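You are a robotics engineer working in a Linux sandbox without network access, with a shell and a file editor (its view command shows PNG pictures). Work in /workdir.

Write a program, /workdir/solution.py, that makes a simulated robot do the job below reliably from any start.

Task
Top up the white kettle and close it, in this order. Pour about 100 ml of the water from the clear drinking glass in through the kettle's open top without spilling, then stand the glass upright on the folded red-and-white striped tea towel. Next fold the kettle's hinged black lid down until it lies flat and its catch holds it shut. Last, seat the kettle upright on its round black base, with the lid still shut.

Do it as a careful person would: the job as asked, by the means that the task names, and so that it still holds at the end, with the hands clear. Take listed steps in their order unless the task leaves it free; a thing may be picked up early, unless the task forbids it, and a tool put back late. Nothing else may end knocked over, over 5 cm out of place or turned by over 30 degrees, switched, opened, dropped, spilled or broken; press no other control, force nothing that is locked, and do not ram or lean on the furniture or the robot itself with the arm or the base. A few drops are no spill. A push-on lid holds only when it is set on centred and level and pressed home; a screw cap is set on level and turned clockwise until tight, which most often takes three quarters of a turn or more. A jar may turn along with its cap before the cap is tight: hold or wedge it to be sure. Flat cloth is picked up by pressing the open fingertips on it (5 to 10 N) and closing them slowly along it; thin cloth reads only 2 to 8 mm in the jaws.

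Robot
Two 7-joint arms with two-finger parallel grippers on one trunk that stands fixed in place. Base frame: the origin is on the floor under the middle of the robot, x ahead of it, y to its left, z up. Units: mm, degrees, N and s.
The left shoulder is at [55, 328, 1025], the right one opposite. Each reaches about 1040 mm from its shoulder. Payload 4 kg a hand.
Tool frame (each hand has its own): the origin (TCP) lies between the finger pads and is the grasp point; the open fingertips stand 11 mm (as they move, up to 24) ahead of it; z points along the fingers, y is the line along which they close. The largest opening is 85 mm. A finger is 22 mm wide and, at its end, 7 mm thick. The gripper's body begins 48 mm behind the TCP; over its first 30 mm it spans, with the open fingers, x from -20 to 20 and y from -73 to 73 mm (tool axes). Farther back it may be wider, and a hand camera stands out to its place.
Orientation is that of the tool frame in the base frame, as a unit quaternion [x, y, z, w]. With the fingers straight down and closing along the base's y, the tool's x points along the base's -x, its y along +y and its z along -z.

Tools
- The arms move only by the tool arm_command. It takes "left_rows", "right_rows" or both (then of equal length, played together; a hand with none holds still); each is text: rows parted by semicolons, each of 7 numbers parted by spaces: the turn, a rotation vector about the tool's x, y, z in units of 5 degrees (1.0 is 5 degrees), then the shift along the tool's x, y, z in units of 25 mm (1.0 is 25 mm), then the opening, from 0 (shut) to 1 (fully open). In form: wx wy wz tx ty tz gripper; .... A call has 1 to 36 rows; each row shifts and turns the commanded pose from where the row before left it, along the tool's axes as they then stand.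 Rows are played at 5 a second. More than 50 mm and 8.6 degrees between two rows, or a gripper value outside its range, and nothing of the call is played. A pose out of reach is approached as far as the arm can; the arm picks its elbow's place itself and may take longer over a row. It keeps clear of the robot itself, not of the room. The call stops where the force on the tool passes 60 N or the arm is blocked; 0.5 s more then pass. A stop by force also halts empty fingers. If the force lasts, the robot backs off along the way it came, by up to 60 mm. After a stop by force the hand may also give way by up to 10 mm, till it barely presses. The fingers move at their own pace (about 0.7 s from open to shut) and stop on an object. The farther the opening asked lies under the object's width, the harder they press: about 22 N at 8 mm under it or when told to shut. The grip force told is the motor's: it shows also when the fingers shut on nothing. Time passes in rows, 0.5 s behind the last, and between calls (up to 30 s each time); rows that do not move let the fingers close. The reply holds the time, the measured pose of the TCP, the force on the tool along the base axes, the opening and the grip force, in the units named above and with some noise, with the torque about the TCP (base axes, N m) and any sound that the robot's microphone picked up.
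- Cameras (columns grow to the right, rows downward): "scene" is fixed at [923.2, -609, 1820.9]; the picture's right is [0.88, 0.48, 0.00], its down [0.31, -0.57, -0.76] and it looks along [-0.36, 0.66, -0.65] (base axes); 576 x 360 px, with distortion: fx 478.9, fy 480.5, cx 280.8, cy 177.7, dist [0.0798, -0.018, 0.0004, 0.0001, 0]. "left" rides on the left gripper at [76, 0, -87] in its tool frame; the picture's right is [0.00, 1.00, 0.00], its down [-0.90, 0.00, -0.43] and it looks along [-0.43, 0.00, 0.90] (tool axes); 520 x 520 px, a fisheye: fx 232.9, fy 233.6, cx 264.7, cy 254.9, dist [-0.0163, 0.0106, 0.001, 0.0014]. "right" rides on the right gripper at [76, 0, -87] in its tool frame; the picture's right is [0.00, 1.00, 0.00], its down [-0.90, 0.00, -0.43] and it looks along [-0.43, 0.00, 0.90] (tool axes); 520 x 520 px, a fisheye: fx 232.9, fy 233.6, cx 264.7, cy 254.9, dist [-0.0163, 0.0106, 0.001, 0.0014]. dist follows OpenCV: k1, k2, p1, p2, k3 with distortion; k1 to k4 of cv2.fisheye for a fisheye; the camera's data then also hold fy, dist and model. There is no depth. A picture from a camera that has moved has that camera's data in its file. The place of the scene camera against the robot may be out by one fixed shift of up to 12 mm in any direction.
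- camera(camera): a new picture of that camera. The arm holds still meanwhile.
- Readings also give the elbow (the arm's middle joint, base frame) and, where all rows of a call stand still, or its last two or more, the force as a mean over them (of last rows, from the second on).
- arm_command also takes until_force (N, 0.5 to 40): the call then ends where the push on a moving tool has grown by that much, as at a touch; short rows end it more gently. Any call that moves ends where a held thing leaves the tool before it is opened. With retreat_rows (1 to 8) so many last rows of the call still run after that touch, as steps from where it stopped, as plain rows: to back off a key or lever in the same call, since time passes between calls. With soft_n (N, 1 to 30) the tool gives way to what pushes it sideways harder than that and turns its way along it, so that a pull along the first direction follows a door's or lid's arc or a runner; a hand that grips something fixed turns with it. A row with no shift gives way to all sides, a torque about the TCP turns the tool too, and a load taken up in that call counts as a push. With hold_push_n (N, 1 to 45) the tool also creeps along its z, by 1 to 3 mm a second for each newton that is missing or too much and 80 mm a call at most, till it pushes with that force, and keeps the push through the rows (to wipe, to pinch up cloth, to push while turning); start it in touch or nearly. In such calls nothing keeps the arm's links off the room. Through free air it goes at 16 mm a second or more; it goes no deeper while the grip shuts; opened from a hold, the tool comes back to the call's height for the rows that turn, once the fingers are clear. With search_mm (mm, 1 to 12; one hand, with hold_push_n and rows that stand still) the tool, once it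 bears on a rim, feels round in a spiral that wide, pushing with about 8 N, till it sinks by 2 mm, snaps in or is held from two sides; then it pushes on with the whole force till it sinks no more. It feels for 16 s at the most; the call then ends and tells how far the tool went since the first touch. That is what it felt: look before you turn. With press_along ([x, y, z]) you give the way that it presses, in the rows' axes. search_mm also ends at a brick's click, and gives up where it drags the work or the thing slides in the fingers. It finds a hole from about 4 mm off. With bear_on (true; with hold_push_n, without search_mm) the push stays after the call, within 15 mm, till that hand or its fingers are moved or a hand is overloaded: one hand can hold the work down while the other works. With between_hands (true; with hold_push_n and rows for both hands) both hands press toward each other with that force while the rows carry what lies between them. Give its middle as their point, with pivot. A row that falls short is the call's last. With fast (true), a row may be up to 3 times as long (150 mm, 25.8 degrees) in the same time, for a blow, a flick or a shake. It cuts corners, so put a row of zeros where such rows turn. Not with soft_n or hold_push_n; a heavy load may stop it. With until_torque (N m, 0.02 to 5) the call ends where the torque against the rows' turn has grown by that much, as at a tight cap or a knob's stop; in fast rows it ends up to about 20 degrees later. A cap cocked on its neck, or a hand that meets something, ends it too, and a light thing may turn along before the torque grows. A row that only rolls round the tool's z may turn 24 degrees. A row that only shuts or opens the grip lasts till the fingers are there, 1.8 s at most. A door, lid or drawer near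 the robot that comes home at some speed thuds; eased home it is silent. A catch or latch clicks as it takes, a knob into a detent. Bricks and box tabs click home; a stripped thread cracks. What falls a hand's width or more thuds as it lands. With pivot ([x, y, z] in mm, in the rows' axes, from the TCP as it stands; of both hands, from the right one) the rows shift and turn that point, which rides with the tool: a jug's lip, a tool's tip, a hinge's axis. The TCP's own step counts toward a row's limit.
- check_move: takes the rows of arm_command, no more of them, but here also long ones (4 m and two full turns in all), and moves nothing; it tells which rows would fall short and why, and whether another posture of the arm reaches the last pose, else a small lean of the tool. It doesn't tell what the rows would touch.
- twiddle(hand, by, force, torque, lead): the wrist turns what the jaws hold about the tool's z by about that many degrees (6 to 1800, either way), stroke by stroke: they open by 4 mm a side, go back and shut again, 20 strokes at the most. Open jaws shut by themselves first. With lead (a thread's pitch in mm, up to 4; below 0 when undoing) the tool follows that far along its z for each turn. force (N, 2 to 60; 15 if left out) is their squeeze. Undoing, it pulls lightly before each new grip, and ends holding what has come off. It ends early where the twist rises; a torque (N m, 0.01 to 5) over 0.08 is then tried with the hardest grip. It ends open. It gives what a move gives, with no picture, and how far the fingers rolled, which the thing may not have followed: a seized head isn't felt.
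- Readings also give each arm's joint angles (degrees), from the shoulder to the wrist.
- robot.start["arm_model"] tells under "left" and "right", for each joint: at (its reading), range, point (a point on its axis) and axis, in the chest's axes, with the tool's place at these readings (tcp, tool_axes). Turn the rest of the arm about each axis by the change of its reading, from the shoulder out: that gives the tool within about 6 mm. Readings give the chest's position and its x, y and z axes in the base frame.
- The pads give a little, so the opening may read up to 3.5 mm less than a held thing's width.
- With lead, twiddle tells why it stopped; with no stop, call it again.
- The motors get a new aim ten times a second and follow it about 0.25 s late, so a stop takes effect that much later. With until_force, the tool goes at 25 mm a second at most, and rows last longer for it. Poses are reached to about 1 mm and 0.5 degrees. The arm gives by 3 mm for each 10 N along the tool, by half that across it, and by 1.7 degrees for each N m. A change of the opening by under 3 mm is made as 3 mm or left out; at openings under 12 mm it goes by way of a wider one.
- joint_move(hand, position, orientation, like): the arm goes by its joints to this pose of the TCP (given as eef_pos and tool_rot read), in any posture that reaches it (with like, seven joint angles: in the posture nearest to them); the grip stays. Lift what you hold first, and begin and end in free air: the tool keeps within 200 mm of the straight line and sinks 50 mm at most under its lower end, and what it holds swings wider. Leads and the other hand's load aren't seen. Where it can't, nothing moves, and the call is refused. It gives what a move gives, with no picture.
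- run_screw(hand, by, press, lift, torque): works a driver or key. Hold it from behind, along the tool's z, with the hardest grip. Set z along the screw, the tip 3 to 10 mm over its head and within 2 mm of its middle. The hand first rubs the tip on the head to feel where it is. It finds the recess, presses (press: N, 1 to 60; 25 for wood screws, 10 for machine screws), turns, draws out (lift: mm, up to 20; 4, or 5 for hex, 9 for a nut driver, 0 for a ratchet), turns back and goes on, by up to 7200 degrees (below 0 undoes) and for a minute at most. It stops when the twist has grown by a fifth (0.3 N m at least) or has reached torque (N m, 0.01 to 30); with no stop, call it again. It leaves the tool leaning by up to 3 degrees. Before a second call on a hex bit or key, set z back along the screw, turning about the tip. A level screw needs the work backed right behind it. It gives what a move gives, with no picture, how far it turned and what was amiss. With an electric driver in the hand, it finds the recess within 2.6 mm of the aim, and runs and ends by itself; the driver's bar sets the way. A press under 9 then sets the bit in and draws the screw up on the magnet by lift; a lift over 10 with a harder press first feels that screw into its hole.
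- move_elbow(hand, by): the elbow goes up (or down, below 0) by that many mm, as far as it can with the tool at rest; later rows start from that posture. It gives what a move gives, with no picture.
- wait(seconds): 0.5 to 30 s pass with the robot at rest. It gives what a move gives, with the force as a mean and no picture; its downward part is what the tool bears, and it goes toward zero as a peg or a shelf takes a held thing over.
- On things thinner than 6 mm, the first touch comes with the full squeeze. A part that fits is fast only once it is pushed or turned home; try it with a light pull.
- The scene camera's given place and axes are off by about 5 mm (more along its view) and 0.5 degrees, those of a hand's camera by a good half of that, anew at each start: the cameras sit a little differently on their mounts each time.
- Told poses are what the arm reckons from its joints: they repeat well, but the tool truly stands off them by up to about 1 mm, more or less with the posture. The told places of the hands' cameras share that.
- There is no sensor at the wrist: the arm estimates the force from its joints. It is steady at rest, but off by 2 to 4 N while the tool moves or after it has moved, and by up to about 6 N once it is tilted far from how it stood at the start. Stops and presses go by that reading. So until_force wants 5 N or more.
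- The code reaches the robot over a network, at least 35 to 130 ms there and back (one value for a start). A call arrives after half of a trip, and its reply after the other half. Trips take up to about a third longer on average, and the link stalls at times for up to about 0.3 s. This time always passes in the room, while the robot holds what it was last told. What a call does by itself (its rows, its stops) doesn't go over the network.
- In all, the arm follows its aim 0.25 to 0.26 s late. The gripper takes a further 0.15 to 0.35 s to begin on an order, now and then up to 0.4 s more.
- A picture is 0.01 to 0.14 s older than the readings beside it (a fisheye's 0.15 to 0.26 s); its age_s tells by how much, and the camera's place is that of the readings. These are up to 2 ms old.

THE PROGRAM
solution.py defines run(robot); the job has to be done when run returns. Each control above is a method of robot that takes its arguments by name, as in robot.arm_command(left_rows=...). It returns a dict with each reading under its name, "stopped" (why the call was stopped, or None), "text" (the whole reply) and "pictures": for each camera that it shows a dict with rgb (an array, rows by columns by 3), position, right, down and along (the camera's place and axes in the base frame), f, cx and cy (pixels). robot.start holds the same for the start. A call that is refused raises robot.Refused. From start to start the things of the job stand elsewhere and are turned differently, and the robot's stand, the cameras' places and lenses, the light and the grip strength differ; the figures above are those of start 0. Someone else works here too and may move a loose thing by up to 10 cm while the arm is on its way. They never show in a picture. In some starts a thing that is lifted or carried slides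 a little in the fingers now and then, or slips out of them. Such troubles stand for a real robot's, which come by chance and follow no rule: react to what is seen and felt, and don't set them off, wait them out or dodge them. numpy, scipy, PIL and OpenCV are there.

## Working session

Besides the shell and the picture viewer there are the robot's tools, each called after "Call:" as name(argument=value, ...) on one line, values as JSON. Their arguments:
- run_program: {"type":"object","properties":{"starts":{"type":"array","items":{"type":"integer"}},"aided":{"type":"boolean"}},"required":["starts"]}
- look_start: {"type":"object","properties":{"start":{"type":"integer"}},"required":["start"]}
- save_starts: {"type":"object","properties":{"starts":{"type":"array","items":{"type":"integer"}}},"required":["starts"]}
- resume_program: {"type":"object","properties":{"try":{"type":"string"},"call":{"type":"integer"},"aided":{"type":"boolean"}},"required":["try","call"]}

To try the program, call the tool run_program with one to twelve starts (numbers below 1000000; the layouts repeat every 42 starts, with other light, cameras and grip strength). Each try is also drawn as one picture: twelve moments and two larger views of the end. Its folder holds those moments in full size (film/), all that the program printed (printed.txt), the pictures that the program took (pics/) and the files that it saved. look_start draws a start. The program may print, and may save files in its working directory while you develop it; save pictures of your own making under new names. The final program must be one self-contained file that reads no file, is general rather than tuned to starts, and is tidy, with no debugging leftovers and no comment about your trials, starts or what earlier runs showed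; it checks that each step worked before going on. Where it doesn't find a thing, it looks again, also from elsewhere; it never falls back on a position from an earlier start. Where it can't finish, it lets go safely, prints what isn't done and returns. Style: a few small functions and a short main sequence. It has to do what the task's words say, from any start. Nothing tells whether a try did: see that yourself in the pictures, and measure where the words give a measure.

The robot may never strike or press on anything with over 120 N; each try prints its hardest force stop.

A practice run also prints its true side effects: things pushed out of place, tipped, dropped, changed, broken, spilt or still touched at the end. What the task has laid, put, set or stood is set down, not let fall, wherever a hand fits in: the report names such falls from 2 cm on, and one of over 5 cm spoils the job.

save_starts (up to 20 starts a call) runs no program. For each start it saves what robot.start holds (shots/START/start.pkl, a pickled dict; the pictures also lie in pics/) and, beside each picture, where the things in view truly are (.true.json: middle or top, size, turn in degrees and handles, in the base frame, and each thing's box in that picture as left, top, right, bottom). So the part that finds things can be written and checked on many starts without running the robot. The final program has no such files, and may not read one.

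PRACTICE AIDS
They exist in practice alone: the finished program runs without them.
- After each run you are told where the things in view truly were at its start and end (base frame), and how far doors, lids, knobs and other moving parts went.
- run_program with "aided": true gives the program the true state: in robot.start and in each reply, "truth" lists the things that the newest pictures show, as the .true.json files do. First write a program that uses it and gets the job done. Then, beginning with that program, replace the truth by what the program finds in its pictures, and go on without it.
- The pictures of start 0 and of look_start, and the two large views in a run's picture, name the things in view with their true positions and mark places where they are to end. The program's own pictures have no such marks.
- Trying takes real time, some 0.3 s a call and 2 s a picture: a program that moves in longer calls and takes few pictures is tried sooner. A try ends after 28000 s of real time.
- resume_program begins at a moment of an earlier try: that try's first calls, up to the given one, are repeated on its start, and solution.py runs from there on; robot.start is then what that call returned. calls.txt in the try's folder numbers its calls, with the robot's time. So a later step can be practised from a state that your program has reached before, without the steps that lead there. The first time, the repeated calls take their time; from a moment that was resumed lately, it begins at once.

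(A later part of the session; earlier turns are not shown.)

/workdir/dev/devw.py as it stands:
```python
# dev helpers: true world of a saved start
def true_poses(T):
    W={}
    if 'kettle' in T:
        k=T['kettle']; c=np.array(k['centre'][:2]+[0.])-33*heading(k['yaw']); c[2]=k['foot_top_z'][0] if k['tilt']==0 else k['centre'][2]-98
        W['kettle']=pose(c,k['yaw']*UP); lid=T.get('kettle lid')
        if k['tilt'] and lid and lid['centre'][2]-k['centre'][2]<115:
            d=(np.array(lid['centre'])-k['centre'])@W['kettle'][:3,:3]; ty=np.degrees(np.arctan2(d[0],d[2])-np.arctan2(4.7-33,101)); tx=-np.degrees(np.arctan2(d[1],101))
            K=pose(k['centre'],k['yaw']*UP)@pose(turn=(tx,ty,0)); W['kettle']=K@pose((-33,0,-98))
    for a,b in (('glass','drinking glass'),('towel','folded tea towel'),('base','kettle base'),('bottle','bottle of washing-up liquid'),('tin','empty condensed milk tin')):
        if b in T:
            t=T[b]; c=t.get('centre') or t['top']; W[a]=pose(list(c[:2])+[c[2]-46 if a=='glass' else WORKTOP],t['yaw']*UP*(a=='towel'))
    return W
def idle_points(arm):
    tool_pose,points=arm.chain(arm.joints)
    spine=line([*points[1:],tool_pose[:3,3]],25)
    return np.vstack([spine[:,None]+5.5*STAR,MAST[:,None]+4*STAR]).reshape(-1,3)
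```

```bash
cd /workdir; ls; ls dev; wc -l dev/p*.py dev/devw.py dev/aid.py; cat dev/mka.sh
```

```text
__pycache__
dev
pics
runs
shots
solution.py
start0
aid.py
base.py
c1.py
c10.py
c11.py
c12.py
c13.py
c14.py
c2.py
c3.py
c3b.py
c4.py
c5.py
c6.py
c7.py
c8.py
c9.py
c9s.py
dbg.py
dbg2.py
dbg3.py
dbg4.py
devw.py
ds.py
e1.py
e10.py
e2.py
e3.py
e4.py
e5.py
e6.py
e7.py
e8.py
e9.py
fail5.pkl
g1.py
hang.py
hang2.py
kin.py
loc0.pkl
loc1.pkl
m0.png
m1.png
m2.png
m3.png
m4.png
mka.sh
mont.py
o1.txt
o2.txt
ov.py
p1.py
p1_old.py
p2a.py
p2a_old.py
p2b.py
p2b_old.py
p2c.py
p2c_region.py
p3.py
p3_old.py
p4.py
p4_c5.py
p4_old.py
q.py
r1.png
r1.py
r2.py
r3.py
s1.py
show.py
sim.py
simall.sh
sl.py
slides.py
t1.py
t10.py
t11.py
t12.py
t13.py
t2.py
t3.py
t4.py
t5.py
t6.py
t7.py
t8.py
t9.py
tab.py
tab2.py
tau2.py
tau3.py
tr.py
util.py
v.png
v1.py
v2.png
v2.py
x1.py
x2.py
x3.py
z1.py
z2.py
z3.py
z4.py
z5.py
z6.py
z7.py
z8.py
   253 dev/p1.py
   243 dev/p1_old.py
    61 dev/p2a.py
    55 dev/p2a_old.py
    60 dev/p2b.py
    58 dev/p2b_old.py
   154 dev/p2c.py
   140 dev/p2c_region.py
   342 dev/p3.py
   316 dev/p3_old.py
   228 dev/p4.py
   228 dev/p4_c5.py
   220 dev/p4_old.py
    17 dev/devw.py
    48 dev/aid.py
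  2423 total
cd /workdir/dev; cat p1.py p2a.py p2b.py p3.py p4.py devw.py aid.py "$@" > ../solution.py; python -m py_compile ../solution.py
```

```bash
cd /workdir; cat dev/p1.py dev/p2a.py
```

```text
"""Top up the kettle from the glass, stand the glass on the towel, shut the lid, seat the kettle.

Units are mm and degrees. A pose is a 4 x 4 matrix in the base frame. A thing's own frame has its
origin under the middle of its foot and z up; the kettle's x points to its handle.
"""
import copy
import functools
import heapq
import itertools

import cv2
import numpy as np
from scipy.ndimage import binary_erosion, maximum_filter1d
from scipy.optimize import least_squares
from scipy.spatial import cKDTree
from scipy.spatial.transform import Rotation

UP = np.array([0.0, 0.0, 1.0])
WORKTOP = 910.0
OPEN = 85.0
UPPER_ARM, FOREARM, HAND = 420.0, 314.0, 310.0


class Unfinished(Exception):
    """A step could not be done."""


# ---------------------------------------------------------------- geometry

def heading(yaw):
    return np.array([np.cos(np.radians(yaw)), np.sin(np.radians(yaw)), 0.0])


def bearing(vector):
    return np.degrees(np.arctan2(vector[1], vector[0]))


def unit(vectors):
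    return vectors / np.linalg.norm(vectors, axis=-1, keepdims=True)


def pose(point=(0, 0, 0), turn=(0, 0, 0)):
    """The pose at a point, turned by a rotation vector."""
    result = np.eye(4)
    result[:3, :3], result[:3, 3] = cv2.Rodrigues(np.radians(np.array(turn, float)))[0], point
    return result


def turn_of(transform):
    return np.degrees(Rotation.from_matrix(transform[:3, :3]).as_rotvec())


def tool(point, yaw, pitch, roll=0):
    """A tool pose that points along yaw, pitched down, with the camera on top before the roll."""
    return pose(point, yaw * UP) @ pose(turn=(0, 90 + pitch, 0)) @ pose(turn=(180 + roll) * UP)


def turned(transform, turn, about):
    return pose(about, turn) @ pose(-about) @ transform


def placed(transform, points):
    """Points of a frame in the outer frame; a stack of poses gives a stack of point sets."""
    return points @ transform[..., :3, :3].swapaxes(-1, -2) + transform[..., None, :3, 3]


def blend(poses, mm, degrees, least=1):
    """The straight way through the poses, in steps no longer than given."""
    steps = [poses[0]]
    for a, b in zip(poses, poses[1:]):
        shift, turn = b[:3, 3] - a[:3, 3], turn_of(b @ np.linalg.inv(a))
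        count = int(np.ceil(max(np.linalg.norm(shift) / mm, np.linalg.norm(turn) / degrees, least, 1)))
        for part in np.arange(1, count + 1) / count:
            steps.append(pose(part * shift) @ turned(a, part * turn, a[:3, 3]))
    return np.array(steps)


def apart(a, b):
    """The distance and the angle between two poses."""
    return np.linalg.norm(b[:3, 3] - a[:3, 3]), np.linalg.norm(turn_of(b @ np.linalg.inv(a)))


def wrist_of(poses):
    return poses[..., :3, 3] - HAND * poses[..., :3, 2]


def line(corners, step=10):
    corners = np.array(corners, float)
    return np.vstack([np.linspace(a, b, 1 + int(np.linalg.norm(b - a) / step), endpoint=False)
                      for a, b in zip(corners, corners[1:])] + [corners[-1]])


def ring(radius, height, count):
    angles = np.linspace(0, 2 * np.pi, count, endpoint=False)
    return np.column_stack([radius * np.cos(angles), radius * np.sin(angles), np.full(count, height)])


def lathe(*profile, step=10):
    """Points on a round surface with the given (radius, height) profile."""
    return np.vstack([ring(r, z, 1 + int(2 * np.pi * r / step)) for r, z in line(profile, step)])


def grid(*axes):
    return np.stack(np.meshgrid(*axes, indexing="ij"), -1).astype(float)


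def ball_joint(rotations, last):
    """The angles about z, y and z that give each rotation, going on from the last angles without a jump."""
    first = np.degrees(np.arctan2(rotations[:, 1, 2], rotations[:, 0, 2]))
    third = np.degrees(np.arctan2(rotations[:, 2, 1], -rotations[:, 2, 0]))
    flips = np.unwrap([last[0], *first], period=180)[1:] - first
    second = np.degrees(np.arccos(rotations[:, 2, 2].clip(-1, 1))) * np.cos(np.radians(flips))
    return np.column_stack([first + flips, second, np.unwrap([last[2], *(third + flips)], period=360)[1:]])


# ---------------------------------------------------------------- the arm

class Arm:
    def __init__(self, robot, hand):
        self.robot, self.hand, self.reply = robot, hand, robot.start
        self.model = robot.start["arm_model"][hand]
        self.chest = np.array(robot.start["chest position"])
        self.shoulder = self.chain(self.joints)[1][1]
        upright = np.linalg.inv(self.chain(np.zeros(7))[0])
        self.senses = np.sign([turn_of(self.chain(joints)[0] @ upright).sum() for joints in np.eye(7)])
        self.opening = OPEN
        self.camera_error = np.zeros(6)
        self.heard_click = False
        self.load = None

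    def read(self, name):
        return np.array(self.reply[f"{self.hand}_{name}"])

    @property
    def joints(self):
        return self.read("joint angles")

    @property
    def width(self):
        return self.read("gripper_width")

    @property
    def pose(self):
        return pose(self.read("eef_pos"), np.degrees(Rotation.from_quat(self.read("tool_rot")).as_rotvec()))

    def chain(self, joints):
        """The tool's pose and a point of each joint at the given joint angles."""
        motion, points = pose(self.chest), []
        for angle, at, point, axis in zip(joints, *(self.model[key] for key in ("at", "point", "axis"))):
            points.append((motion @ [*point, 1])[:3])
            motion = motion @ turned(np.eye(4), (angle - at) * unit(np.array(axis)), np.array(point))
        rest = pose(self.model["tcp"])
        rest[:3, :3] = np.transpose(self.model["tool_axes"])
        return motion @ rest, np.array(points)

    def elbow_for(self, wrists, lean):
        """Where the elbow stands when it leans that far to the right of straight up."""
        span = np.linalg.norm(wrists - self.shoulder, axis=-1, keepdims=True)
        out = (wrists - self.shoulder) / span
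        right = unit(np.cross(out, UP))
        along = np.minimum((UPPER_ARM ** 2 - FOREARM ** 2 + span ** 2) / (2 * span), UPPER_ARM)
        side = np.cos(np.radians(lean)) * np.cross(right, out) + np.sin(np.radians(lean)) * right
        return self.shoulder + along * out + np.sqrt(UPPER_ARM ** 2 - along ** 2) * side

    @property
    def lean(self):
        leans = np.arange(-120, 121, 10)
        return leans[np.linalg.norm(self.elbow_for(wrist_of(self.pose), leans[:, None]) - self.read("elbow"), axis=1).argmin()]

    def postures(self, poses, leans, joints):
        """The joint angles for close tool poses and their leans, going on from the given angles."""
        wrists = wrist_of(poses)
        elbows = self.elbow_for(wrists, leans)
        upper, fore = unit(elbows - self.shoulder), unit(wrists - elbows)
        hinge = unit(np.cross(upper, fore))
        upper_axes, fore_axes = (np.stack([np.cross(hinge, limb), hinge, limb], -1) for limb in (upper, fore))
        hand, last = fore_axes.swapaxes(1, 2) @ poses[:, :3, :3] * [-1, -1, 1], joints * self.senses
        bend = np.degrees(np.arccos(np.sum(upper * fore, 1)))
        return np.column_stack([ball_joint(upper_axes, last[:3]), bend, ball_joint(hand, last[4:])]) * self.senses

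    def allows(self, postures):
        """Whether the joints keep some degrees from the ends of their ranges, or get no nearer to them."""
        low, high = np.transpose(self.model["range"]) + np.outer([1, -1], [10, 1, 50, 1, 10, 1, 10])
        return np.all((np.minimum(low, self.joints - 3) < postures) & (postures < np.maximum(high, self.joints + 3)))

    def take(self, poses, postures, step_size=20):
        """Go along a leg by the joints: unlike rows, that leaves the elbow no freedom to wander."""
        last = self.joints
        for index, (step, joints) in enumerate(zip(poses, postures), 1):
            if index == len(poses) or (abs(joints[5]) > 5 and np.abs(postures[index] - last).max() > step_size):
                try:
                    self.reply = self.robot.joint_move(
                        hand=self.hand, position=step[:3, 3].tolist(), like=joints.tolist(),
                        orientation=Rotation.from_matrix(step[:3, :3]).as_quat().tolist())
                    self.check(self.reply["stopped"])
                except self.robot.Refused:
                    print(' REFUSED', end='')
                    self.go([step], 15, 4)
                last = joints

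    def guide(self, poses):
        """Go through the poses in small steps by the joints, with the elbow leaning as it does."""
        poses = blend(poses, 12, 4)
        self.take(poses[1:], self.postures(poses, self.lean, self.joints)[1:], 8)

    def unwind(self, end):
        """Go straight to a posture by the joints, in free air."""
        for joints in np.linspace(self.joints, end, 2 + int(np.abs(end - self.joints).max() / 45))[1:]:
            self.take([self.chain(joints)[0]], [joints])

    def rows(self, steps):
        moves = np.linalg.inv(steps[:-1]) @ steps[1:]
        rows = [np.r_[turn_of(move) / 5, move[:3, 3] / 25, self.opening / OPEN] for move in moves]
        return {f"{self.hand}_rows": ";".join(" ".join(f"{value:.4f}" for value in row) for row in rows)}

    def follow(self, poses, mm=40, degrees=7, **options):
        """Move through the poses. Gives the reason if the arm stopped early."""
        steps = blend([self.pose, *poses], mm, degrees)[1:]
        for first in range(0, len(steps), 35):
            part = np.array([self.pose, *steps[first:first + 35]])
            self.reply = self.robot.arm_command(**self.rows(part), **options)
            self.heard_click |= "click" in self.reply["text"]
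            if self.reply["stopped"] or "out of reach" in self.reply["text"]:
                return self.reply["stopped"] or "out of reach"
        return None

    def holds(self):
        """Whether the glass keeps the fingers apart; the hooked kettle does not tell in that way."""
        return self.load[0] != "glass" or self.width > 62

    def check(self, stop):
        """Any stop is a failure, unless it was only for a load that shifted in the fingers."""
        if stop and not ("left the tool" in stop and (not self.load or self.holds())):
            raise Unfinished(f"the arm stopped: {stop}")

    def go(self, poses, mm=40, degrees=7):
        for goal in poses:
            for _ in range(4):
                stop = self.follow([goal], mm, degrees)
                self.check(stop)
                if not stop:
                    break

    def grip(self, opening):
        """Set the opening and give the width that the fingers reached."""
        self.opening = opening
        self.follow([self.pose])
        return self.width

    def look(self):
        self.reply = self.robot.wait(seconds=0.7)
        return Picture(self.robot.camera(camera=self.hand)["pictures"][self.hand], self.camera_error)


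# ---------------------------------------------------------------- pictures

FISHEYE_ANGLE = 1.09


class Picture:
    """A picture with its camera's pose; the spheres of the robot's own body may block its view."""

    def __init__(self, data, body=np.zeros((0, 4)), error=np.zeros(6), granite=0):
        self.data, self.granite = data, granite
        self.told = pose(data["position"])
        self.told[:3, :3] = np.column_stack([data["right"], data["down"], data["along"]])
        self.camera = self.told @ pose(error[:3], error[3:])
        self.eye = self.camera[:3, 3]
        self.body = body[np.linalg.norm(body[:, :3] - self.eye, axis=1) > body[:, 3]]
        self.colour = np.log(cv2.GaussianBlur(data["rgb"].astype(np.float32), (0, 0), 0.7) + 25)
        self.light = self.colour.mean(2)

    def project(self, points):
        x, y, z = np.moveaxis((points - self.eye) @ self.camera[:3, :3], -1, 0)
        k, off_axis = self.data["dist"], np.hypot(x, y) + 1e-9
        if self.data["model"] == "fisheye":
            angle = np.arctan2(off_axis, z)
            radius = np.where(angle < FISHEYE_ANGLE, angle * np.polyval([*k[::-1], 1], angle ** 2), 9)
        else:
            slope = np.minimum(off_axis / np.maximum(z, 1e-6), 1.5)
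            radius = slope * np.polyval([k[4], k[1], k[0], 1], slope ** 2)
        return np.stack([self.data["cx"] + self.data["f"] * radius * x / off_axis,
                         self.data["cy"] + self.data["fy"] * radius * y / off_axis], -1)

    def sample(self, image, points):
        """The image's values where rows of points appear; zero outside it."""
        return cv2.remap(image, self.project(points).astype(np.float32), None, cv2.INTER_LINEAR)

    def sees(self, points, spheres):
        """Whether each point is in the picture, and behind neither the robot nor one of the spheres."""
        spheres = np.vstack([self.body, spheres])
        rays, centres = points - self.eye, spheres[:, :3] - self.eye
        along = unit(rays) @ centres.T
        hidden = (along > np.sqrt(np.abs(np.sum(centres ** 2, 1) - spheres[:, 3] ** 2))) & (
            along < np.linalg.norm(rays, axis=-1, keepdims=True))
        pixels = self.project(points)
        return ~hidden.any(-1) & np.all((pixels > 3) & (pixels < np.subtract(self.light.shape[::-1], 4)), -1)

    def speckle(self):
        """How strongly each place is speckled like the granite, which reads about 1."""
        xx, yy, xy = (cv2.Sobel(self.light, -1, *order) for order in ((2, 0), (0, 2), (1, 1)))
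        spots = cv2.medianBlur(np.clip(400 * np.sqrt(np.abs(xx * yy - xy * xy)), 0, 255).astype(np.uint8), 11)
        return spots.astype(np.float32) / np.percentile(spots, 96)

    def traits(self):
        """Brightness, redness and blueness of each place against the granite's, and its speckle."""
        red, green, blue = np.moveaxis(cv2.GaussianBlur(self.colour, (0, 0), 1.5) - self.granite, -1, 0)
        return np.dstack([green, red - green, blue - green, self.speckle])

    def coolness(self):
        return 3 * (self.traits[..., 2] - self.traits[..., 1])
```

```bash
cd /workdir; cat dev/p2b.py dev/p2c.py
```

```text
def grain(picture, plane):
    """The fine pattern that the picture shows on the worktop's plane, with unit contrast."""
    flat = picture.sample(picture.light, plane)
    fine = cv2.GaussianBlur(flat, (0, 0), 1) - cv2.GaussianBlur(flat, (0, 0), 3)
    speckled = picture.sample(picture.speckle, plane) > 0.3
    return speckled * np.clip(fine / np.sqrt(cv2.GaussianBlur(fine ** 2, (0, 0), 3) + 1e-4), -2, 2)


def matches(first, second, plane):
    """Places on the plane where the two pictures show the same patch of granite."""
    a, b = grain(first, plane), grain(second, plane)
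    pairs = []
    for row, column in itertools.product(range(26, len(a) - 26, 14), repeat=2):
        fit = cv2.matchTemplate(b[row - 26:row + 27, column - 26:column + 27],
                                a[row - 10:row + 11, column - 10:column + 11], cv2.TM_CCOEFF_NORMED)
        if fit.max() > 0.65 and np.sum(fit > 0.5 * fit.max()) < 22:
            fine = cv2.resize(fit, None, fx=9, fy=9, interpolation=cv2.INTER_CUBIC)
            shift = (np.array(np.unravel_index(fine.argmax(), fine.shape)) - 148) / 9
            pairs.append([plane[row, column], plane[row, column] + (plane[1, 1] - plane[0, 0]) * [*shift, 0]])
    return np.reshape(pairs, (-1, 2, 3))


def camera_errors(pictures, plane):
    """How the hand's and the scene's camera sit off their told places: so that all views of the granite agree."""
    found = [(views, matches(*views, plane)) for views in itertools.combinations(pictures, 2)]

    def on_worktop(picture, points, errors):
        error = errors[:6] if picture.data["model"] == "fisheye" else errors[6:]
        camera = picture.told @ pose(error[:3], error[3:])
        rays = placed(camera @ np.linalg.inv(picture.told), points) - camera[:3, 3]
        return (camera[:3, 3] + rays * (WORKTOP - camera[2, 3]) / rays[:, 2:])[:, :2]

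    def misfit(errors):
        gaps = [on_worktop(a, pairs[:, 0], errors) - on_worktop(b, pairs[:, 1], errors) for (a, b), pairs in found]
        return np.r_[np.vstack(gaps).ravel(), errors / np.repeat([3, 0.3, 9, 0.5], 3)]

    rough = least_squares(misfit, np.zeros(12), loss="cauchy", f_scale=5).x
    return least_squares(misfit, rough, loss="cauchy", f_scale=0.7).x.reshape(2, 6)


def bare_worktop(pictures, plane):
    """Where on the plane two pictures agree on the granite's pattern."""
    grains = [grain(picture, plane) for picture in pictures]
    agreement = np.max([cv2.blur(a * b, (15, 15)) for a, b in itertools.combinations(grains, 2)], 0)
    return cv2.morphologyEx((agreement > 0.4).astype(np.uint8), cv2.MORPH_OPEN, np.ones((15, 15), np.uint8)) > 0


def find_walls(plane, bare, shoulder):
    """The worktop's long straight outer edges that do not face the robot, as normals and distances."""
    normals = ring(1, 0, 720)
    outline = plane[bare & ~binary_erosion(bare, border_value=1)] @ normals.T
    edges = np.percentile(plane[bare][::9] @ normals.T, 98, axis=0) + np.arange(0, 60, 2)[:, None]
    votes = np.array([np.exp(-((outline - edge) / 6) ** 2).sum(0) for edge in edges])
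    length, distance = votes.max(0), edges[votes.argmax(0), np.arange(len(normals))]
    length[normals @ shoulder > distance] = 0
    rivals = maximum_filter1d(np.maximum(length, np.roll(length, 360)), 240, mode="wrap")
    is_wall = (length == rivals) & (length > 40)
    return normals[is_wall], distance[is_wall]


# ---------------------------------------------------------------- finding the things
# An edge is three rows: a point, the way from it to the brighter side, and the surface's normal. It shows
# where the view grazes that surface; a border between colours has a zero normal and shows from all sides.

def round_edges(profile, bright=1, step=6):
    """The outline of a round surface; the profile gives radius, height and the normal's rise."""
    return np.vstack([np.stack([ring(r, z, 48), -bright * normals, normals], 1) for r, z, rise in line(profile, step)
                      for normals in [ring(*heading(rise)[:2], 48)]])


def border(points, toward_bright):
    return np.stack(np.broadcast_arrays(points, toward_bright, 0.0), 1)


def bar_edges(curve, radius):
    """The outline of a dark bar that bends in the xz plane."""
    across = np.cross(unit(np.gradient(curve, axis=0)), [0, 1, 0])
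    normals = np.vstack([x * across + [0, y, 0] for x, y, _ in ring(1, 0, 48)])
    return np.stack([np.tile(curve, (48, 1)) + radius * normals, normals, normals], 1)


def moved(transform, edges):
    return edges @ transform[:3, :3].T + np.outer([1, 0, 0], transform[:3, 3])


# For each thing: its traits in a picture, how much they vary, and the outline of what has these traits.
LOOKS = {"kettle": ((0.6, -0.09, 0.05, 0.05), (0.3, 0.06, 0.05, 0.2),
                    [(75, 13.5, -70), (78.5, 20, 0), (77.5, 45, 3), (74, 80, 6), (62, 188, 6)]),
         "towel": ((0, 0.5, 0.03, 0), (9, 0.25, 0.1, 9), [(88, 14, -80), (88, 16, 80)]),
         "base": ((-0.5, -0.07, 0.07, 0.1), (0.18, 0.04, 0.03, 0.2), [(88, 0, -80), (89.5, 2, 0), (89, 21, 0), (87, 23, 80)]),
         "bottle": ((0.55, -0.33, 0.13, 0), (0.4, 0.1, 0.06, 9), [(30, 0, -80), (31, 3, 0), (31, 135, 0), (18, 165, 80)]),
         "tin": ((-0.1, -0.22, -0.12, 0), (0.4, 0.08, 0.07, 9), [(36, 0, -80), (37, 3, 0), (37, 70, 0), (36, 72, 80)]),
         "glass": ((0.07, -0.08, 0.04, 0.45), (0.14, 0.03, 0.025, 0.2), [(32, 3, -80), (34, 6, 0), (37, 58, 0), (36, 60, 80)])}


def kettle_edges(lid_angle):
    lid = round_edges([(57.5, -3, -90), (58.5, -1, 0), (57.5, 1, 55), (35, 7, 75), (15, 10, 85)], -1)
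    handle = line([(70, 0, 180), (100, 0, 180), (117, 0, 173), (124, 0, 156), (128.5, 0, 71), (120, 0, 51),
                   (100, 0, 42), (85, 0, 42)], 5)
    out = ring(1, 0, 72)
    mouth = out * np.interp(out[:, :1], [-1, -0.97, -0.87], [71, 63, 55.5]) + KETTLE_TOP * UP
    gauge = line([(77.5, 0, 40), (74, 0, 80), (67, 0, 143)], 4)
    return np.vstack([round_edges(LOOKS["kettle"][2], step=4), border(mouth, out), bar_edges(handle, 10.3),
                      moved(lid_frame(lid_angle) @ pose((-61.5, 0, 0)), lid[lid[:, 0, 0] > -44]),
                      *(moved(pose(turn=(9.6 * side - 102) * UP), border(gauge, (0, side, 0))) for side in (1, -1))])


def exact_edges(name, lid_angle):
    """The edges by which a thing is placed exactly, each kind under the name of the image that shows it."""
    if name == "kettle":
        return {"light": kettle_edges(lid_angle)}
    if name == "towel":
        hem = line([(80, -72, 13), (80, 72, 13)], 12)
        return {"coolness": np.vstack([moved(pose(turn=yaw * UP), border(hem, (depth, 0, 0)))
                                       for yaw in (0, 90, 180, 270) for depth in (3, 6, 9, 12)])}
    dark = outline = LOOKS[name][2]
    if name == "glass":
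        dark = [(38.4 + 1.4 * x, GLASS_TOP + 1.4 * y, bearing((x, y)) % 360) for x, y, _ in ring(1, 0, 12)]
    return {"light": round_edges(dark, -1), "coolness": round_edges(outline, 2.2)}


def blockers(world, fitted):
    """Spheres inside the kettle and the glass, which hide what lies behind them."""
    lid = placed(lid_frame(world.lid_angle), np.vstack([ring(38, 4, 9), ring(12, 4, 3)]) - [60, 0, 0])
    inside = {"kettle": np.vstack([[(0, 0, 45, 72), (0, 0, 75, 71), (0, 0, 105, 68), (0, 0, 136, 60)],
                                   np.insert(HANDLE[::2], 3, 8, axis=1), np.insert(lid, 3, 12, axis=1)]),
              "glass": np.array([(0, 0, 20, 33), (0, 0, 45, 35)]) * (fitted != "glass")}
    return np.vstack([np.zeros((0, 4))] + [np.c_[placed(world[name], spheres[:, :3]), spheres[:, 3]]
                                           for name, spheres in inside.items() if name in world])


def likeness(picture, name):
    """How much each place of the picture looks like the thing, from 0 to 1."""
    traits, spread, _ = LOOKS[name]
    return cv2.blur(np.exp(-np.sum(((picture.traits - traits) / spread) ** 2, 2) / 2), (5, 5)) / 2


def small_moves(axes, sizes):
    """All moves with these sizes in mm along the axes 0 to 2, and at 100 mm from the axes 3 to 5 about those."""
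    moves = np.array(list(itertools.product(sizes, repeat=len(axes)))) @ np.eye(6)[list(axes)]
    return np.array([pose(move[:3], 0.57 * move[3:]) for move in moves])


class Fit:
    """Tells how well poses of a thing lay its edges on those in the pictures; a rough fit goes by its colour."""

    def __init__(self, pictures, world, name, rough=False):
        self.name, self.world = name, world
        if rough:
            self.layers = [(round_edges(LOOKS[name][2]), picture, likeness(picture, name)) for picture in pictures]
        else:
            self.layers = [(edges, picture, getattr(picture, kind))
                           for kind, edges in exact_edges(name, world.lid_angle).items() for picture in pictures]

    def scores(self, start, moves, blur):
        """The contrast along the edges in view, for each of the small moves in the thing's own frame."""
        spheres, total = blockers(self.world.but(**{self.name: start}), self.name), np.zeros(len(moves)); self.count = 0
        for edges, picture, image in self.layers:
            points, _, normals = moved(start, edges).swapaxes(0, 1)
            shown = np.abs(np.sum(unit(points - picture.eye) * normals, 1)) < 0.065
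            shown[shown] = picture.sees(points[shown], spheres)
            if shown.any():
                pixel = np.linalg.norm(points[shown] - picture.eye, axis=1, keepdims=True) / picture.data["f"]
                across = np.hypot(blur, pixel) * edges[shown, 1]
                bright, dark = (picture.sample(image, placed(start @ moves, edges[shown, 0] + side * across))
                                for side in (1, -1))
                total += np.sum(np.tanh(2 * (bright - dark)) - BY_CHANCE, 1); self.count += shown.sum()
        return total

    def best(self, start, moves, blur, anchor=None):
        """The best score and pose of the moves; each mm from the anchor costs a point."""
        scores, places = self.scores(start, moves, blur), start @ moves
        if anchor is not None:
            scores -= np.linalg.norm((places - anchor) * [70, 70, 70, 1], axis=(1, 2))
        return scores.max(), places[scores.argmax()]

    def refine(self, start, axes):
        """Climb to the best pose near the start, along or about the given axes; gives its score too."""
        place = start
        for step in (4, 2, 1, 0.5):
            moves = small_moves(axes, [0, step, -step])
            for _ in range(5):
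                (score, place), last = self.best(place, moves, max(0.7 * step, 1), start), place
                if np.allclose(place, last):
                    break
        return score, place

    def settle(self, start):
        """The best score and pose of a standing thing within some 20 mm of the start, turned any way."""
        step = 1.5 if self.name == "glass" else 4
        place = self.best(start, small_moves((0, 1), np.arange(-21, 22, step)), 0.7 * step)[1]
        if self.name in ("glass", "base"):
            return self.refine(place, (0, 1))
        moves = small_moves((0, 1), (0, 4, -4))
        turns = best_first(self.best(place @ pose(turn=yaw * UP), moves, 3) for yaw in np.arange(0, 360, 3.75))
        return best_first(self.refine(place, (0, 1, 5)) for _, place in turns[:3])[0]


BY_CHANCE = 0.08


def best_first(found):
    return sorted(found, key=lambda scored: -scored[0])


def candidates(pictures, world, name, tiles, count):
    """The places on the tiles, squares of 60 mm, where the outline of the thing's colour shows best."""
    fit, moves = Fit(pictures, world, name, rough=True), small_moves((0, 1), np.arange(-25, 26, 10))
    blur, found = 0.27 * LOOKS[name][2][1][0], []
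    for score, place in best_first(fit.best(pose(tile), moves, blur) for tile in tiles):
        if len(found) < count and all(apart(place, other)[0] > 3 * blur for _, other in found):
            found.append((score, place))
    return found
```

```bash
cd /workdir; cat dev/p3.py
```

```text
# ---------------------------------------------------------------- the things

GLASS_TOP, GLASS_RADIUS = 92.0, 39.0
KETTLE_TOP, MOUTH_RADIUS = 196.0, 61.0
HINGE, LID_OPEN = np.array([63.0, 0.0, 199.0]), 82.0
HANDLE = line([(66, 0, 178), (108, 0, 178), (126, 0, 158), (126, 0, 55), (108, 0, 35), (78, 0, 35)])
TOWEL_TOP, BASE_FLOOR, BASE_TOP, BASE_RADIUS = 17.0, 17.0, 23.0, 89.5
STAR = 11 * np.vstack([np.eye(3), -np.eye(3)])


def lid_frame(angle):
    """The lid's frame in the kettle's; it lies along -x from the hinge."""
    return pose(HINGE, (0, angle, 0))


def lid_shape(angle):
    lid = lathe((61, 0), (20, 12), (12, 28)) - [61, 0, 0]
    return placed(lid_frame(angle), lid[lid[:, 0] > -110])


MAST = line([(-30, 0, 900), (-30, 0, 1600)], 25)
SWITCH = line([(78, 0, 20), (115, 0, 20)]) @ pose(turn=59 * UP)[:3, :3]
SHAPES = {"kettle": np.vstack([lathe((78, 0), (78, 20), (MOUTH_RADIUS, KETTLE_TOP)),
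                               line([(-64, 0, 165), (-81, 0, KETTLE_TOP)]),
                               (np.vstack([HANDLE, SWITCH])[:, None] + STAR).reshape(-1, 3)]),
          "glass": lathe((34, 0), (GLASS_RADIUS + 1, GLASS_TOP)),
          "towel": grid(np.arange(-80, 81, 16), np.arange(-80, 81, 16), [TOWEL_TOP]).reshape(-1, 3),
          "base": lathe((BASE_RADIUS, 0), (BASE_RADIUS, BASE_TOP)),
          "bottle": lathe((31, 0), (31, 130), (18, 165), (18, 188)),
          "tin": lathe((37, 0), (37, 82))}


class World(dict):
    """The pose of each thing by its name, with the walls, the robot's resting parts and the lid's angle."""

    def __init__(self, walls, own_body):
        self.walls, self.own_body, self.lid_angle = walls, own_body, LID_OPEN

    def shape(self, name):
        return np.vstack([SHAPES[name], lid_shape(self.lid_angle)]) if name == "kettle" else SHAPES[name]

    def but(self, **poses):
        """A copy in which the named things stand elsewhere."""
        other = copy.copy(self)
        other.update(poses)
        return other


# ---------------------------------------------------------------- planning

ENOUGH, LEAST = 25.0, 5.0
SHOULDER_TORQUE = 35.3
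LEANS = np.array([0, 20, -20, 40, -40, 60, -60, 80, -80])


def hand_spheres(opening):
    half = opening / 2
    paired = np.array([(0, half + 4, 8, 10), (0, half + 5, -12, 11), (0, half + 10, -35, 15),
                       (0, 30 + 0.55 * half, -62, 21), (0, 14, -105, 36), (50, 22, -162, 28)])
    single = [(0, 0, -70, 22), (76, 0, -97, 26), (0, 0, -140, 40), (0, 0, -180, 40), (0, 0, -220, 40),
              (0, 0, -260, 42), (0, 0, -HAND, 55)]
    return np.vstack([paired, paired * [1, -1, 1, 1], single])


class Room:
    """Tells by how many mm a way keeps clear of the things, the walls and the ends of the arm's reach and strength."""

    def __init__(self, arm, world, without=(), held=None, opening=OPEN):
        self.arm, self.walls, self.spheres = arm, world.walls, hand_spheres(opening)
        name, grip = held or (None, None)
        self.kettle_in_hand = grip[:3, 3] if name == "kettle" else None
        if held and name not in without:
            load = placed(grip, world.shape(name)[::5 if name == "glass" else 13])
            self.spheres = np.vstack([self.spheres, np.c_[load, np.zeros(len(load))]])
        self.things = cKDTree(np.vstack([world.own_body] + [
            placed(world[other], world.shape(other)) for other in world if other not in (name, *without)]))

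    def clearance(self, points):
        walls = np.min(self.walls[1] - points @ self.walls[0].T, -1, initial=np.inf)
        return np.min([self.things.query(points, distance_upper_bound=110)[0], walls], 0)

    def strength(self, poses, elbows):
        """The torque that the second joint has to spare where it bears the kettle, at 20 mm for each N m."""
        if self.kettle_in_hand is None:
            return np.inf
        foot = placed(poses, self.kettle_in_hand[None])
        arms = [(point - self.arm.shoulder)[..., :2] for point in (elbows, wrist_of(poses)[:, None], poses[:, None, :3, 3], foot)]
        moment = sum(weight * arm for weight, arm in zip((19.5, 19.4, 10.4, 15.0), arms)) / 1000
        spare = SHOULDER_TORQUE - np.sum(moment * unit(arms[0]), -1)
        return np.where(foot[..., 2] > WORKTOP + 35, LEAST + 20 * spare, np.inf)

    def margins(self, poses, leans, by_rows=False):
        """The margin at each pose for each lean. In rows the elbow drifts with the wrist, most if that is straight."""
        wrists = wrist_of(poses)[:, None]
        span = np.linalg.norm(wrists - self.arm.shoulder, axis=-1)
        reach = np.minimum(UPPER_ARM + FOREARM - span, span - 250) + 0 * leans
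        if reach.min() < -10:
            return reach
        elbows = self.arm.elbow_for(wrists, leans[..., None])
        bend = np.degrees(np.arccos(np.sum(unit(wrists - elbows) * poses[:, None, :3, 2], -1).clip(-1, 1)))
        limb = np.concatenate([np.linspace(wrists, elbows, 5)[1:], [elbows + by_rows * (wrists - wrists[0])]])
        limb = np.minimum(self.clearance(limb), limb[..., 2] - WORKTOP) - np.reshape([45, 45, 50, 65, 65], (-1, 1, 1))
        centres = placed(poses, self.spheres[:, :3])
        hand = np.minimum(self.clearance(centres), centres[..., 2] - WORKTOP + 15) - self.spheres[:, 3]
        wrist = np.minimum(2 * (115 - bend), 8 + bend if by_rows else np.inf)
        return np.min(np.broadcast_arrays(reach, wrist, limb.min(0), hand.min(1, keepdims=True),
                                          self.strength(poses, elbows)), 0)

    def scores(self, plan):
        """The plan's least margin for each lean of the elbow."""
        return self.margins(blend(plan, 25, 12), LEANS, by_rows=True).min(0)

    def best_score(self, plans):
        best = -np.inf
        for plan in plans.values():
            if best < ENOUGH:
                best = max(best, self.scores(plan).max())
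        return min(best, ENOUGH)

    def detours(self, start, goal):
        """States above and around the ends and the middle of a way."""
        middle = blend([start[0], goal[0]], np.inf, np.inf, 2)[1]
        for place, lean, up in itertools.product((start[0], middle, goal[0]), {start[1], goal[1]}, (0, 80, 170, 270)):
            ahead, out = (heading(bearing(way)) for way in (place[:3, 2], place[:3, 3] - self.arm.shoulder))
            for shift in (0 * out, -110 * ahead, -200 * out, 130 * out):
                yield pose(shift + up * UP) @ place, lean
        for place, swing, up in itertools.product((start, goal), (-40, 40), (0, 170)):
            yield pose(up * UP) @ place[0], place[1] + swing

    def leg(self, start, end):
        """The close poses from one (pose, lean) state to another, with their leans and margins."""
        poses = blend([start[0], end[0]], 25, 5, abs(end[1] - start[1]) / 5)
        leans = np.linspace(start[1], end[1], len(poses))[:, None]
        return poses, leans, self.margins(poses, leans)

    def route(self, start, joints, plan, lean):
        """The shortest and clearest legs to a plan's start, after which the joints can follow it; None if there are none."""
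        arm, goal = self.arm, (plan[0], lean)
        least = min(LEAST, *(self.leg(end, end)[2].min() - 3 for end in (start, goal)))
        states = [start, goal] + [via for via in self.detours(start, goal) if self.leg(via, via)[2].min() > LEAST]
        places = np.array([np.r_[place[:3, 3], wrist_of(place), 3 * lean] for place, lean in states])
        lengths = np.linalg.norm(places[:, None] - places, axis=2) + 60 * (1 - np.eye(len(states)))
        queue, reached, best = [], {}, (np.inf, None)

        def branch(here, cost, joints, legs):
            for there in set(range(1, len(states))) - {here}:
                estimate = cost + lengths[here, there] + lengths[there, 1]
                heapq.heappush(queue, (estimate, len(queue), id(legs), cost, here, there, joints, legs))

        branch(0, 0, joints, [])
        for _ in range(600):
            if not queue or queue[0][0] > 0.8 * best[0]:
                break
            *_, cost, here, there, joints, legs = heapq.heappop(queue)
            poses, leans, margins = self.leg(states[here], states[there])
            postures = arm.postures(poses, leans, joints)
            cost += lengths[here, there] * (1 + np.mean(np.maximum(2 * ENOUGH - margins, 0) ** 2) / 400)
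            node = (there, *np.sign(postures[-1, [1, 5]]))
            if margins.min() > least and arm.allows(postures) and cost < reached.get(node, np.inf):
                reached[node], legs = cost, legs + [(poses[1:], postures[1:])]
                branch(there, cost, postures[-1], legs)
                if there == 1 and cost < best[0] and self.suits(plan, lean, postures[-1]):
                    best = cost, legs
        return best[1]

    def suits(self, plan, lean, joints):
        """Whether the joints can follow the plan. An open, level hand needs its wrist bent upward, to turn its load later."""
        picking = self.arm.opening == OPEN and plan[0][2, 2] > -0.52 and len(plan) > 1
        return not (picking and joints[5] > 0) and self.arm.allows(self.arm.postures(blend(plan, 25, 5), lean, joints))


def ranked(room, plans, start):
    """The keys and leans of the plans that are clear and suit the joints; the clearest and nearest come first."""
    choices, tried = [], []
    for key, plan in plans.items():
        mm, degrees = apart(start, plan[0])
        for lean, score in zip(LEANS, room.scores(plan)):
            if score > LEAST:
                effort = mm / 150 + degrees / 30 + abs(lean) / 40
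                choices.append((min(score, ENOUGH) * (1 - effort / 40) + min(score, 1.5 * ENOUGH) / 10, key, lean))
    for _, key, lean in sorted(choices, key=lambda choice: -choice[0]):
        joints = room.arm.postures(plans[key][0][None], lean, np.zeros(7))[0]
        flipped = joints - [0, 0, 0, 0, np.copysign(180, joints[4]), 2 * joints[5], np.copysign(180, joints[6])]
        if tried.count(key) < 2 and (room.suits(plans[key], lean, joints) or room.suits(plans[key], lean, flipped)):
            tried.append(key)
            yield key, lean


YAWS = range(-180, 180, 10)
PINCH_OPENING, HOOK_OPENING = 38.0, 60.0
GLASS_GRIPS = {15: (55, 6), 30: (32, 5)}


def glass_grip(pitch):
    """The glass's pose in the tool; a steeper hand takes it nearer to its rim."""
    under_rim, short = GLASS_GRIPS[pitch]
    return np.linalg.inv(tool((-short, 0, GLASS_TOP - under_rim), 0, pitch))


def kettle_grip(side):
    """The kettle's pose in the tool: one finger hooks under the handle's bend, the other backs its bar."""
    return np.linalg.inv(tool((125.5, 14 * side, 121), 90 * side, 10, 50 * side))


def view_plans(target):
    point = target[:3, 3]
    return {(yaw, pitch): [tool(point + rise * UP - back * heading(yaw), yaw, pitch)]
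            for yaw in YAWS for pitch, back, rise in ((30, 230, 160), (35, 150, 130), (60, 60, 170))}


def take_plans(world, grip):
    plans = {}
    for yaw in YAWS:
        grasp = pose(world["glass"][:3, 3], yaw * UP) @ np.linalg.inv(grip)
        plans[yaw] = [pose(-80 * heading(yaw) + 10 * UP) @ grasp, grasp, pose(50 * UP) @ grasp]
    return plans


def pouring(world, grip, yaw, side, tilt):
    """The tool's pose with the glass tilted sideways and its lip just past the mouth's middle."""
    toward = heading(yaw + 90 * side)
    height = KETTLE_TOP + np.interp(tilt, [0, 35, 60], [125, 98, 72])
    lip = world["kettle"][:3, 3] + 10 * toward + height * UP
    upright = pose(lip - GLASS_RADIUS * toward - GLASS_TOP * UP, yaw * UP)
    return turned(upright, tilt * np.cross(UP, toward), lip) @ np.linalg.inv(grip)


def pour_plans(world, grip, last_tilt=75):
    plans = {}
    for yaw, side in itertools.product(YAWS, (1, -1)):
        tilts = [pouring(world, grip, yaw, side, tilt) for tilt in np.linspace(0, last_tilt, 4)]
        plans[yaw, side] = [pose(-110 * heading(yaw) + 10 * UP) @ tilts[0], *tilts]
    return plans


def stand_plans(world, grip):
    plans = {}
    for yaw in YAWS:
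        down = pose(world["towel"][:3, 3] + TOWEL_TOP * UP, yaw * UP) @ np.linalg.inv(grip)
        back = -heading(yaw)
        plans[yaw] = [pose(80 * back + 90 * UP) @ down, pose(20 * UP) @ down, down, pose(75 * back + 20 * UP) @ down]
    return plans


def pinch_plans(world, goal):
    """Pinch the kettle's handle or rim, where the hand clears the lid, and slide the kettle to the goal."""
    kettle, hand, lid = world["kettle"], hand_spheres(PINCH_OPENING), cKDTree(lid_shape(world.lid_angle))
    pinches = [tool((120, 0, 165), 180, pitch) for pitch in (20, 40)]
    pinches += [tool((105, 0, 176), yaw, pitch) for yaw, pitch in ((180, 70), (0, 70), (0, 50))]
    for spot, side, pitch in itertools.product((-135, -115, -95, -75, 75, 95, 115, 135), (90, -90), (45, 60, 80)):
        pinches.append(tool(54 * heading(spot) + 5 * heading(spot + side) + (KETTLE_TOP - 12) * UP, spot + side, pitch))
    ways = [(pose(60 * UP) @ pinch, pinch) for pinch in pinches]
    if apart(kettle, goal)[0] < 20:
        bars = [tool((126, 0, 100), yaw, 10) for yaw in range(80, 281, 25)]
        ways += [(bar @ pose(-60 * UP), bar @ pose(5 * UP)) for bar in bars]
    plans = {}
    for key, (ready, pinch) in enumerate(ways):
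        if np.min(lid.query(placed(blend([ready, pinch], 10, 90), hand[:, :3]))[0] - hand[:, 3]) > 8:
            plans[key] = [kettle @ ready, *blend([kettle, goal], 25, 10) @ pinch, goal @ ready]
    return plans


def lid_plans(world):
    """From the side, the shut fingertips follow the back of the lid down, beside its knob."""
    plans = {}
    for side, yaw, pitch in itertools.product((1, -1), (70, 90, 110, 135, 160), (25, 35, 50)):
        def pushing(angle, gap):
            tip = lid_frame(angle) @ [-86, -28 * side, gap, 1]
            return world["kettle"] @ tool(tip[:3], yaw * side, pitch) @ pose(-18 * UP)

        ready = pushing(LID_OPEN, 42)
        arc = [pushing(angle, 18) for angle in np.linspace(LID_OPEN, 12, 7)]
        plans[side, yaw, pitch] = [ready @ pose(-90 * UP), ready, *arc, pushing(0, 18), pushing(0, 78)]
    return plans


def hook_plan(world, side):
    hooked = world["kettle"] @ np.linalg.inv(kettle_grip(side))
    low = pose(-14 * UP) @ hooked
    return [low @ pose(-70 * UP), low, hooked, pose(95 * UP) @ hooked]


def seat_plans(arm, world, grip, short):
    """Come down short of a base that is too far off for the arm's strength, and go on just over its rim."""
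    base, plans = world["base"][:3, 3], {}
    inward = short * heading(bearing(arm.shoulder - base))
    for yaw in range(-180, 180, 5):
        seated = pose(base + BASE_FLOOR * UP, yaw * UP) @ np.linalg.inv(grip)
        plans[yaw] = [pose(shift) @ seated for shift in (inward + 85 * UP, inward + 14 * UP, 14 * UP, 0 * UP)]
    return plans


def seat_score(arm, world, grip):
    """How well the kettle can be seated with that grip, and how far short of the base it then comes down."""
    room = Room(arm, world, ("base",), ("kettle", grip), HOOK_OPENING)
    scores = {short: room.best_score(seat_plans(arm, world, grip, short)) for short in (0, 15, 30, 45, 60)}
    return max((min(score, 20) - short / 2 - 50 * (score < 3 * LEAST), short) for short, score in scores.items())


def hook_score(arm, world, side):
    return Room(arm, world, ("kettle",), ("kettle", kettle_grip(side))).best_score({side: hook_plan(world, side)})


def lid_score(arm, world):
    return Room(arm, world, ("kettle",), opening=0).best_score(lid_plans(world)) if world.lid_angle else ENOUGH


def pour_score(arm, world, pitch):
    grip = glass_grip(pitch)
    return Room(arm, world, (), ("glass", grip), 76).best_score(pour_plans(world, grip))


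def glass_score(arm, world, pitch):
    """How well the glass can be taken and stood with the hand at that pitch."""
    room, grip = Room(arm, world, ("glass", "towel")), glass_grip(pitch)
    return min(room.best_score(take_plans(world, grip)), room.best_score(stand_plans(world, grip)))


def can_slide(arm, world, stages):
    """Whether the kettle keeps clear of the other things on its way, and can be pinched for each stroke."""
    room = Room(arm, world, ("kettle",), opening=PINCH_OPENING)
    clear = room.clearance(placed(blend(stages, 15, 8), SHAPES["kettle"])).min(1)
    return clear.min() > min(clear[0] - 2, 10) and all(
        room.best_score(pinch_plans(world.but(kettle=start), end)) > 2 * LEAST for start, end in zip(stages, stages[1:]))


def next_stroke(arm, world, score):
    """The first stroke toward the place where the kettle scores best, for the least turning and drawing nearer."""
    kettle = world["kettle"]
    best, stroke, inward = score(world), None, (arm.shoulder - kettle[:3, 3]) * [1, 1, 0]
    pulls = [pull for pull in (0, 60, 120, 180) if not pull or np.linalg.norm(inward) - pull > 600]
    for cost, turn, pull in sorted((4 + abs(turn) / 25 + pull / 30, turn, pull)
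                                   for turn in range(-165, 166, 15) for pull in pulls if turn or pull):
        drawn, spun = pose(pull * unit(inward)) @ kettle, kettle @ pose(turn=turn * UP)
        goal = drawn @ pose(turn=turn * UP)
        if ENOUGH - cost > best and (value := score(world.but(kettle=goal)) - cost) > best:
            for way in ([kettle, drawn, goal], [kettle, spun, goal]) if turn and pull else ([kettle, goal],):
                if can_slide(arm, world, stages := blend(way, 75, 61)):
                    best, stroke = value, np.linalg.inv(kettle) @ stages[1]
                    break
    return stroke
```

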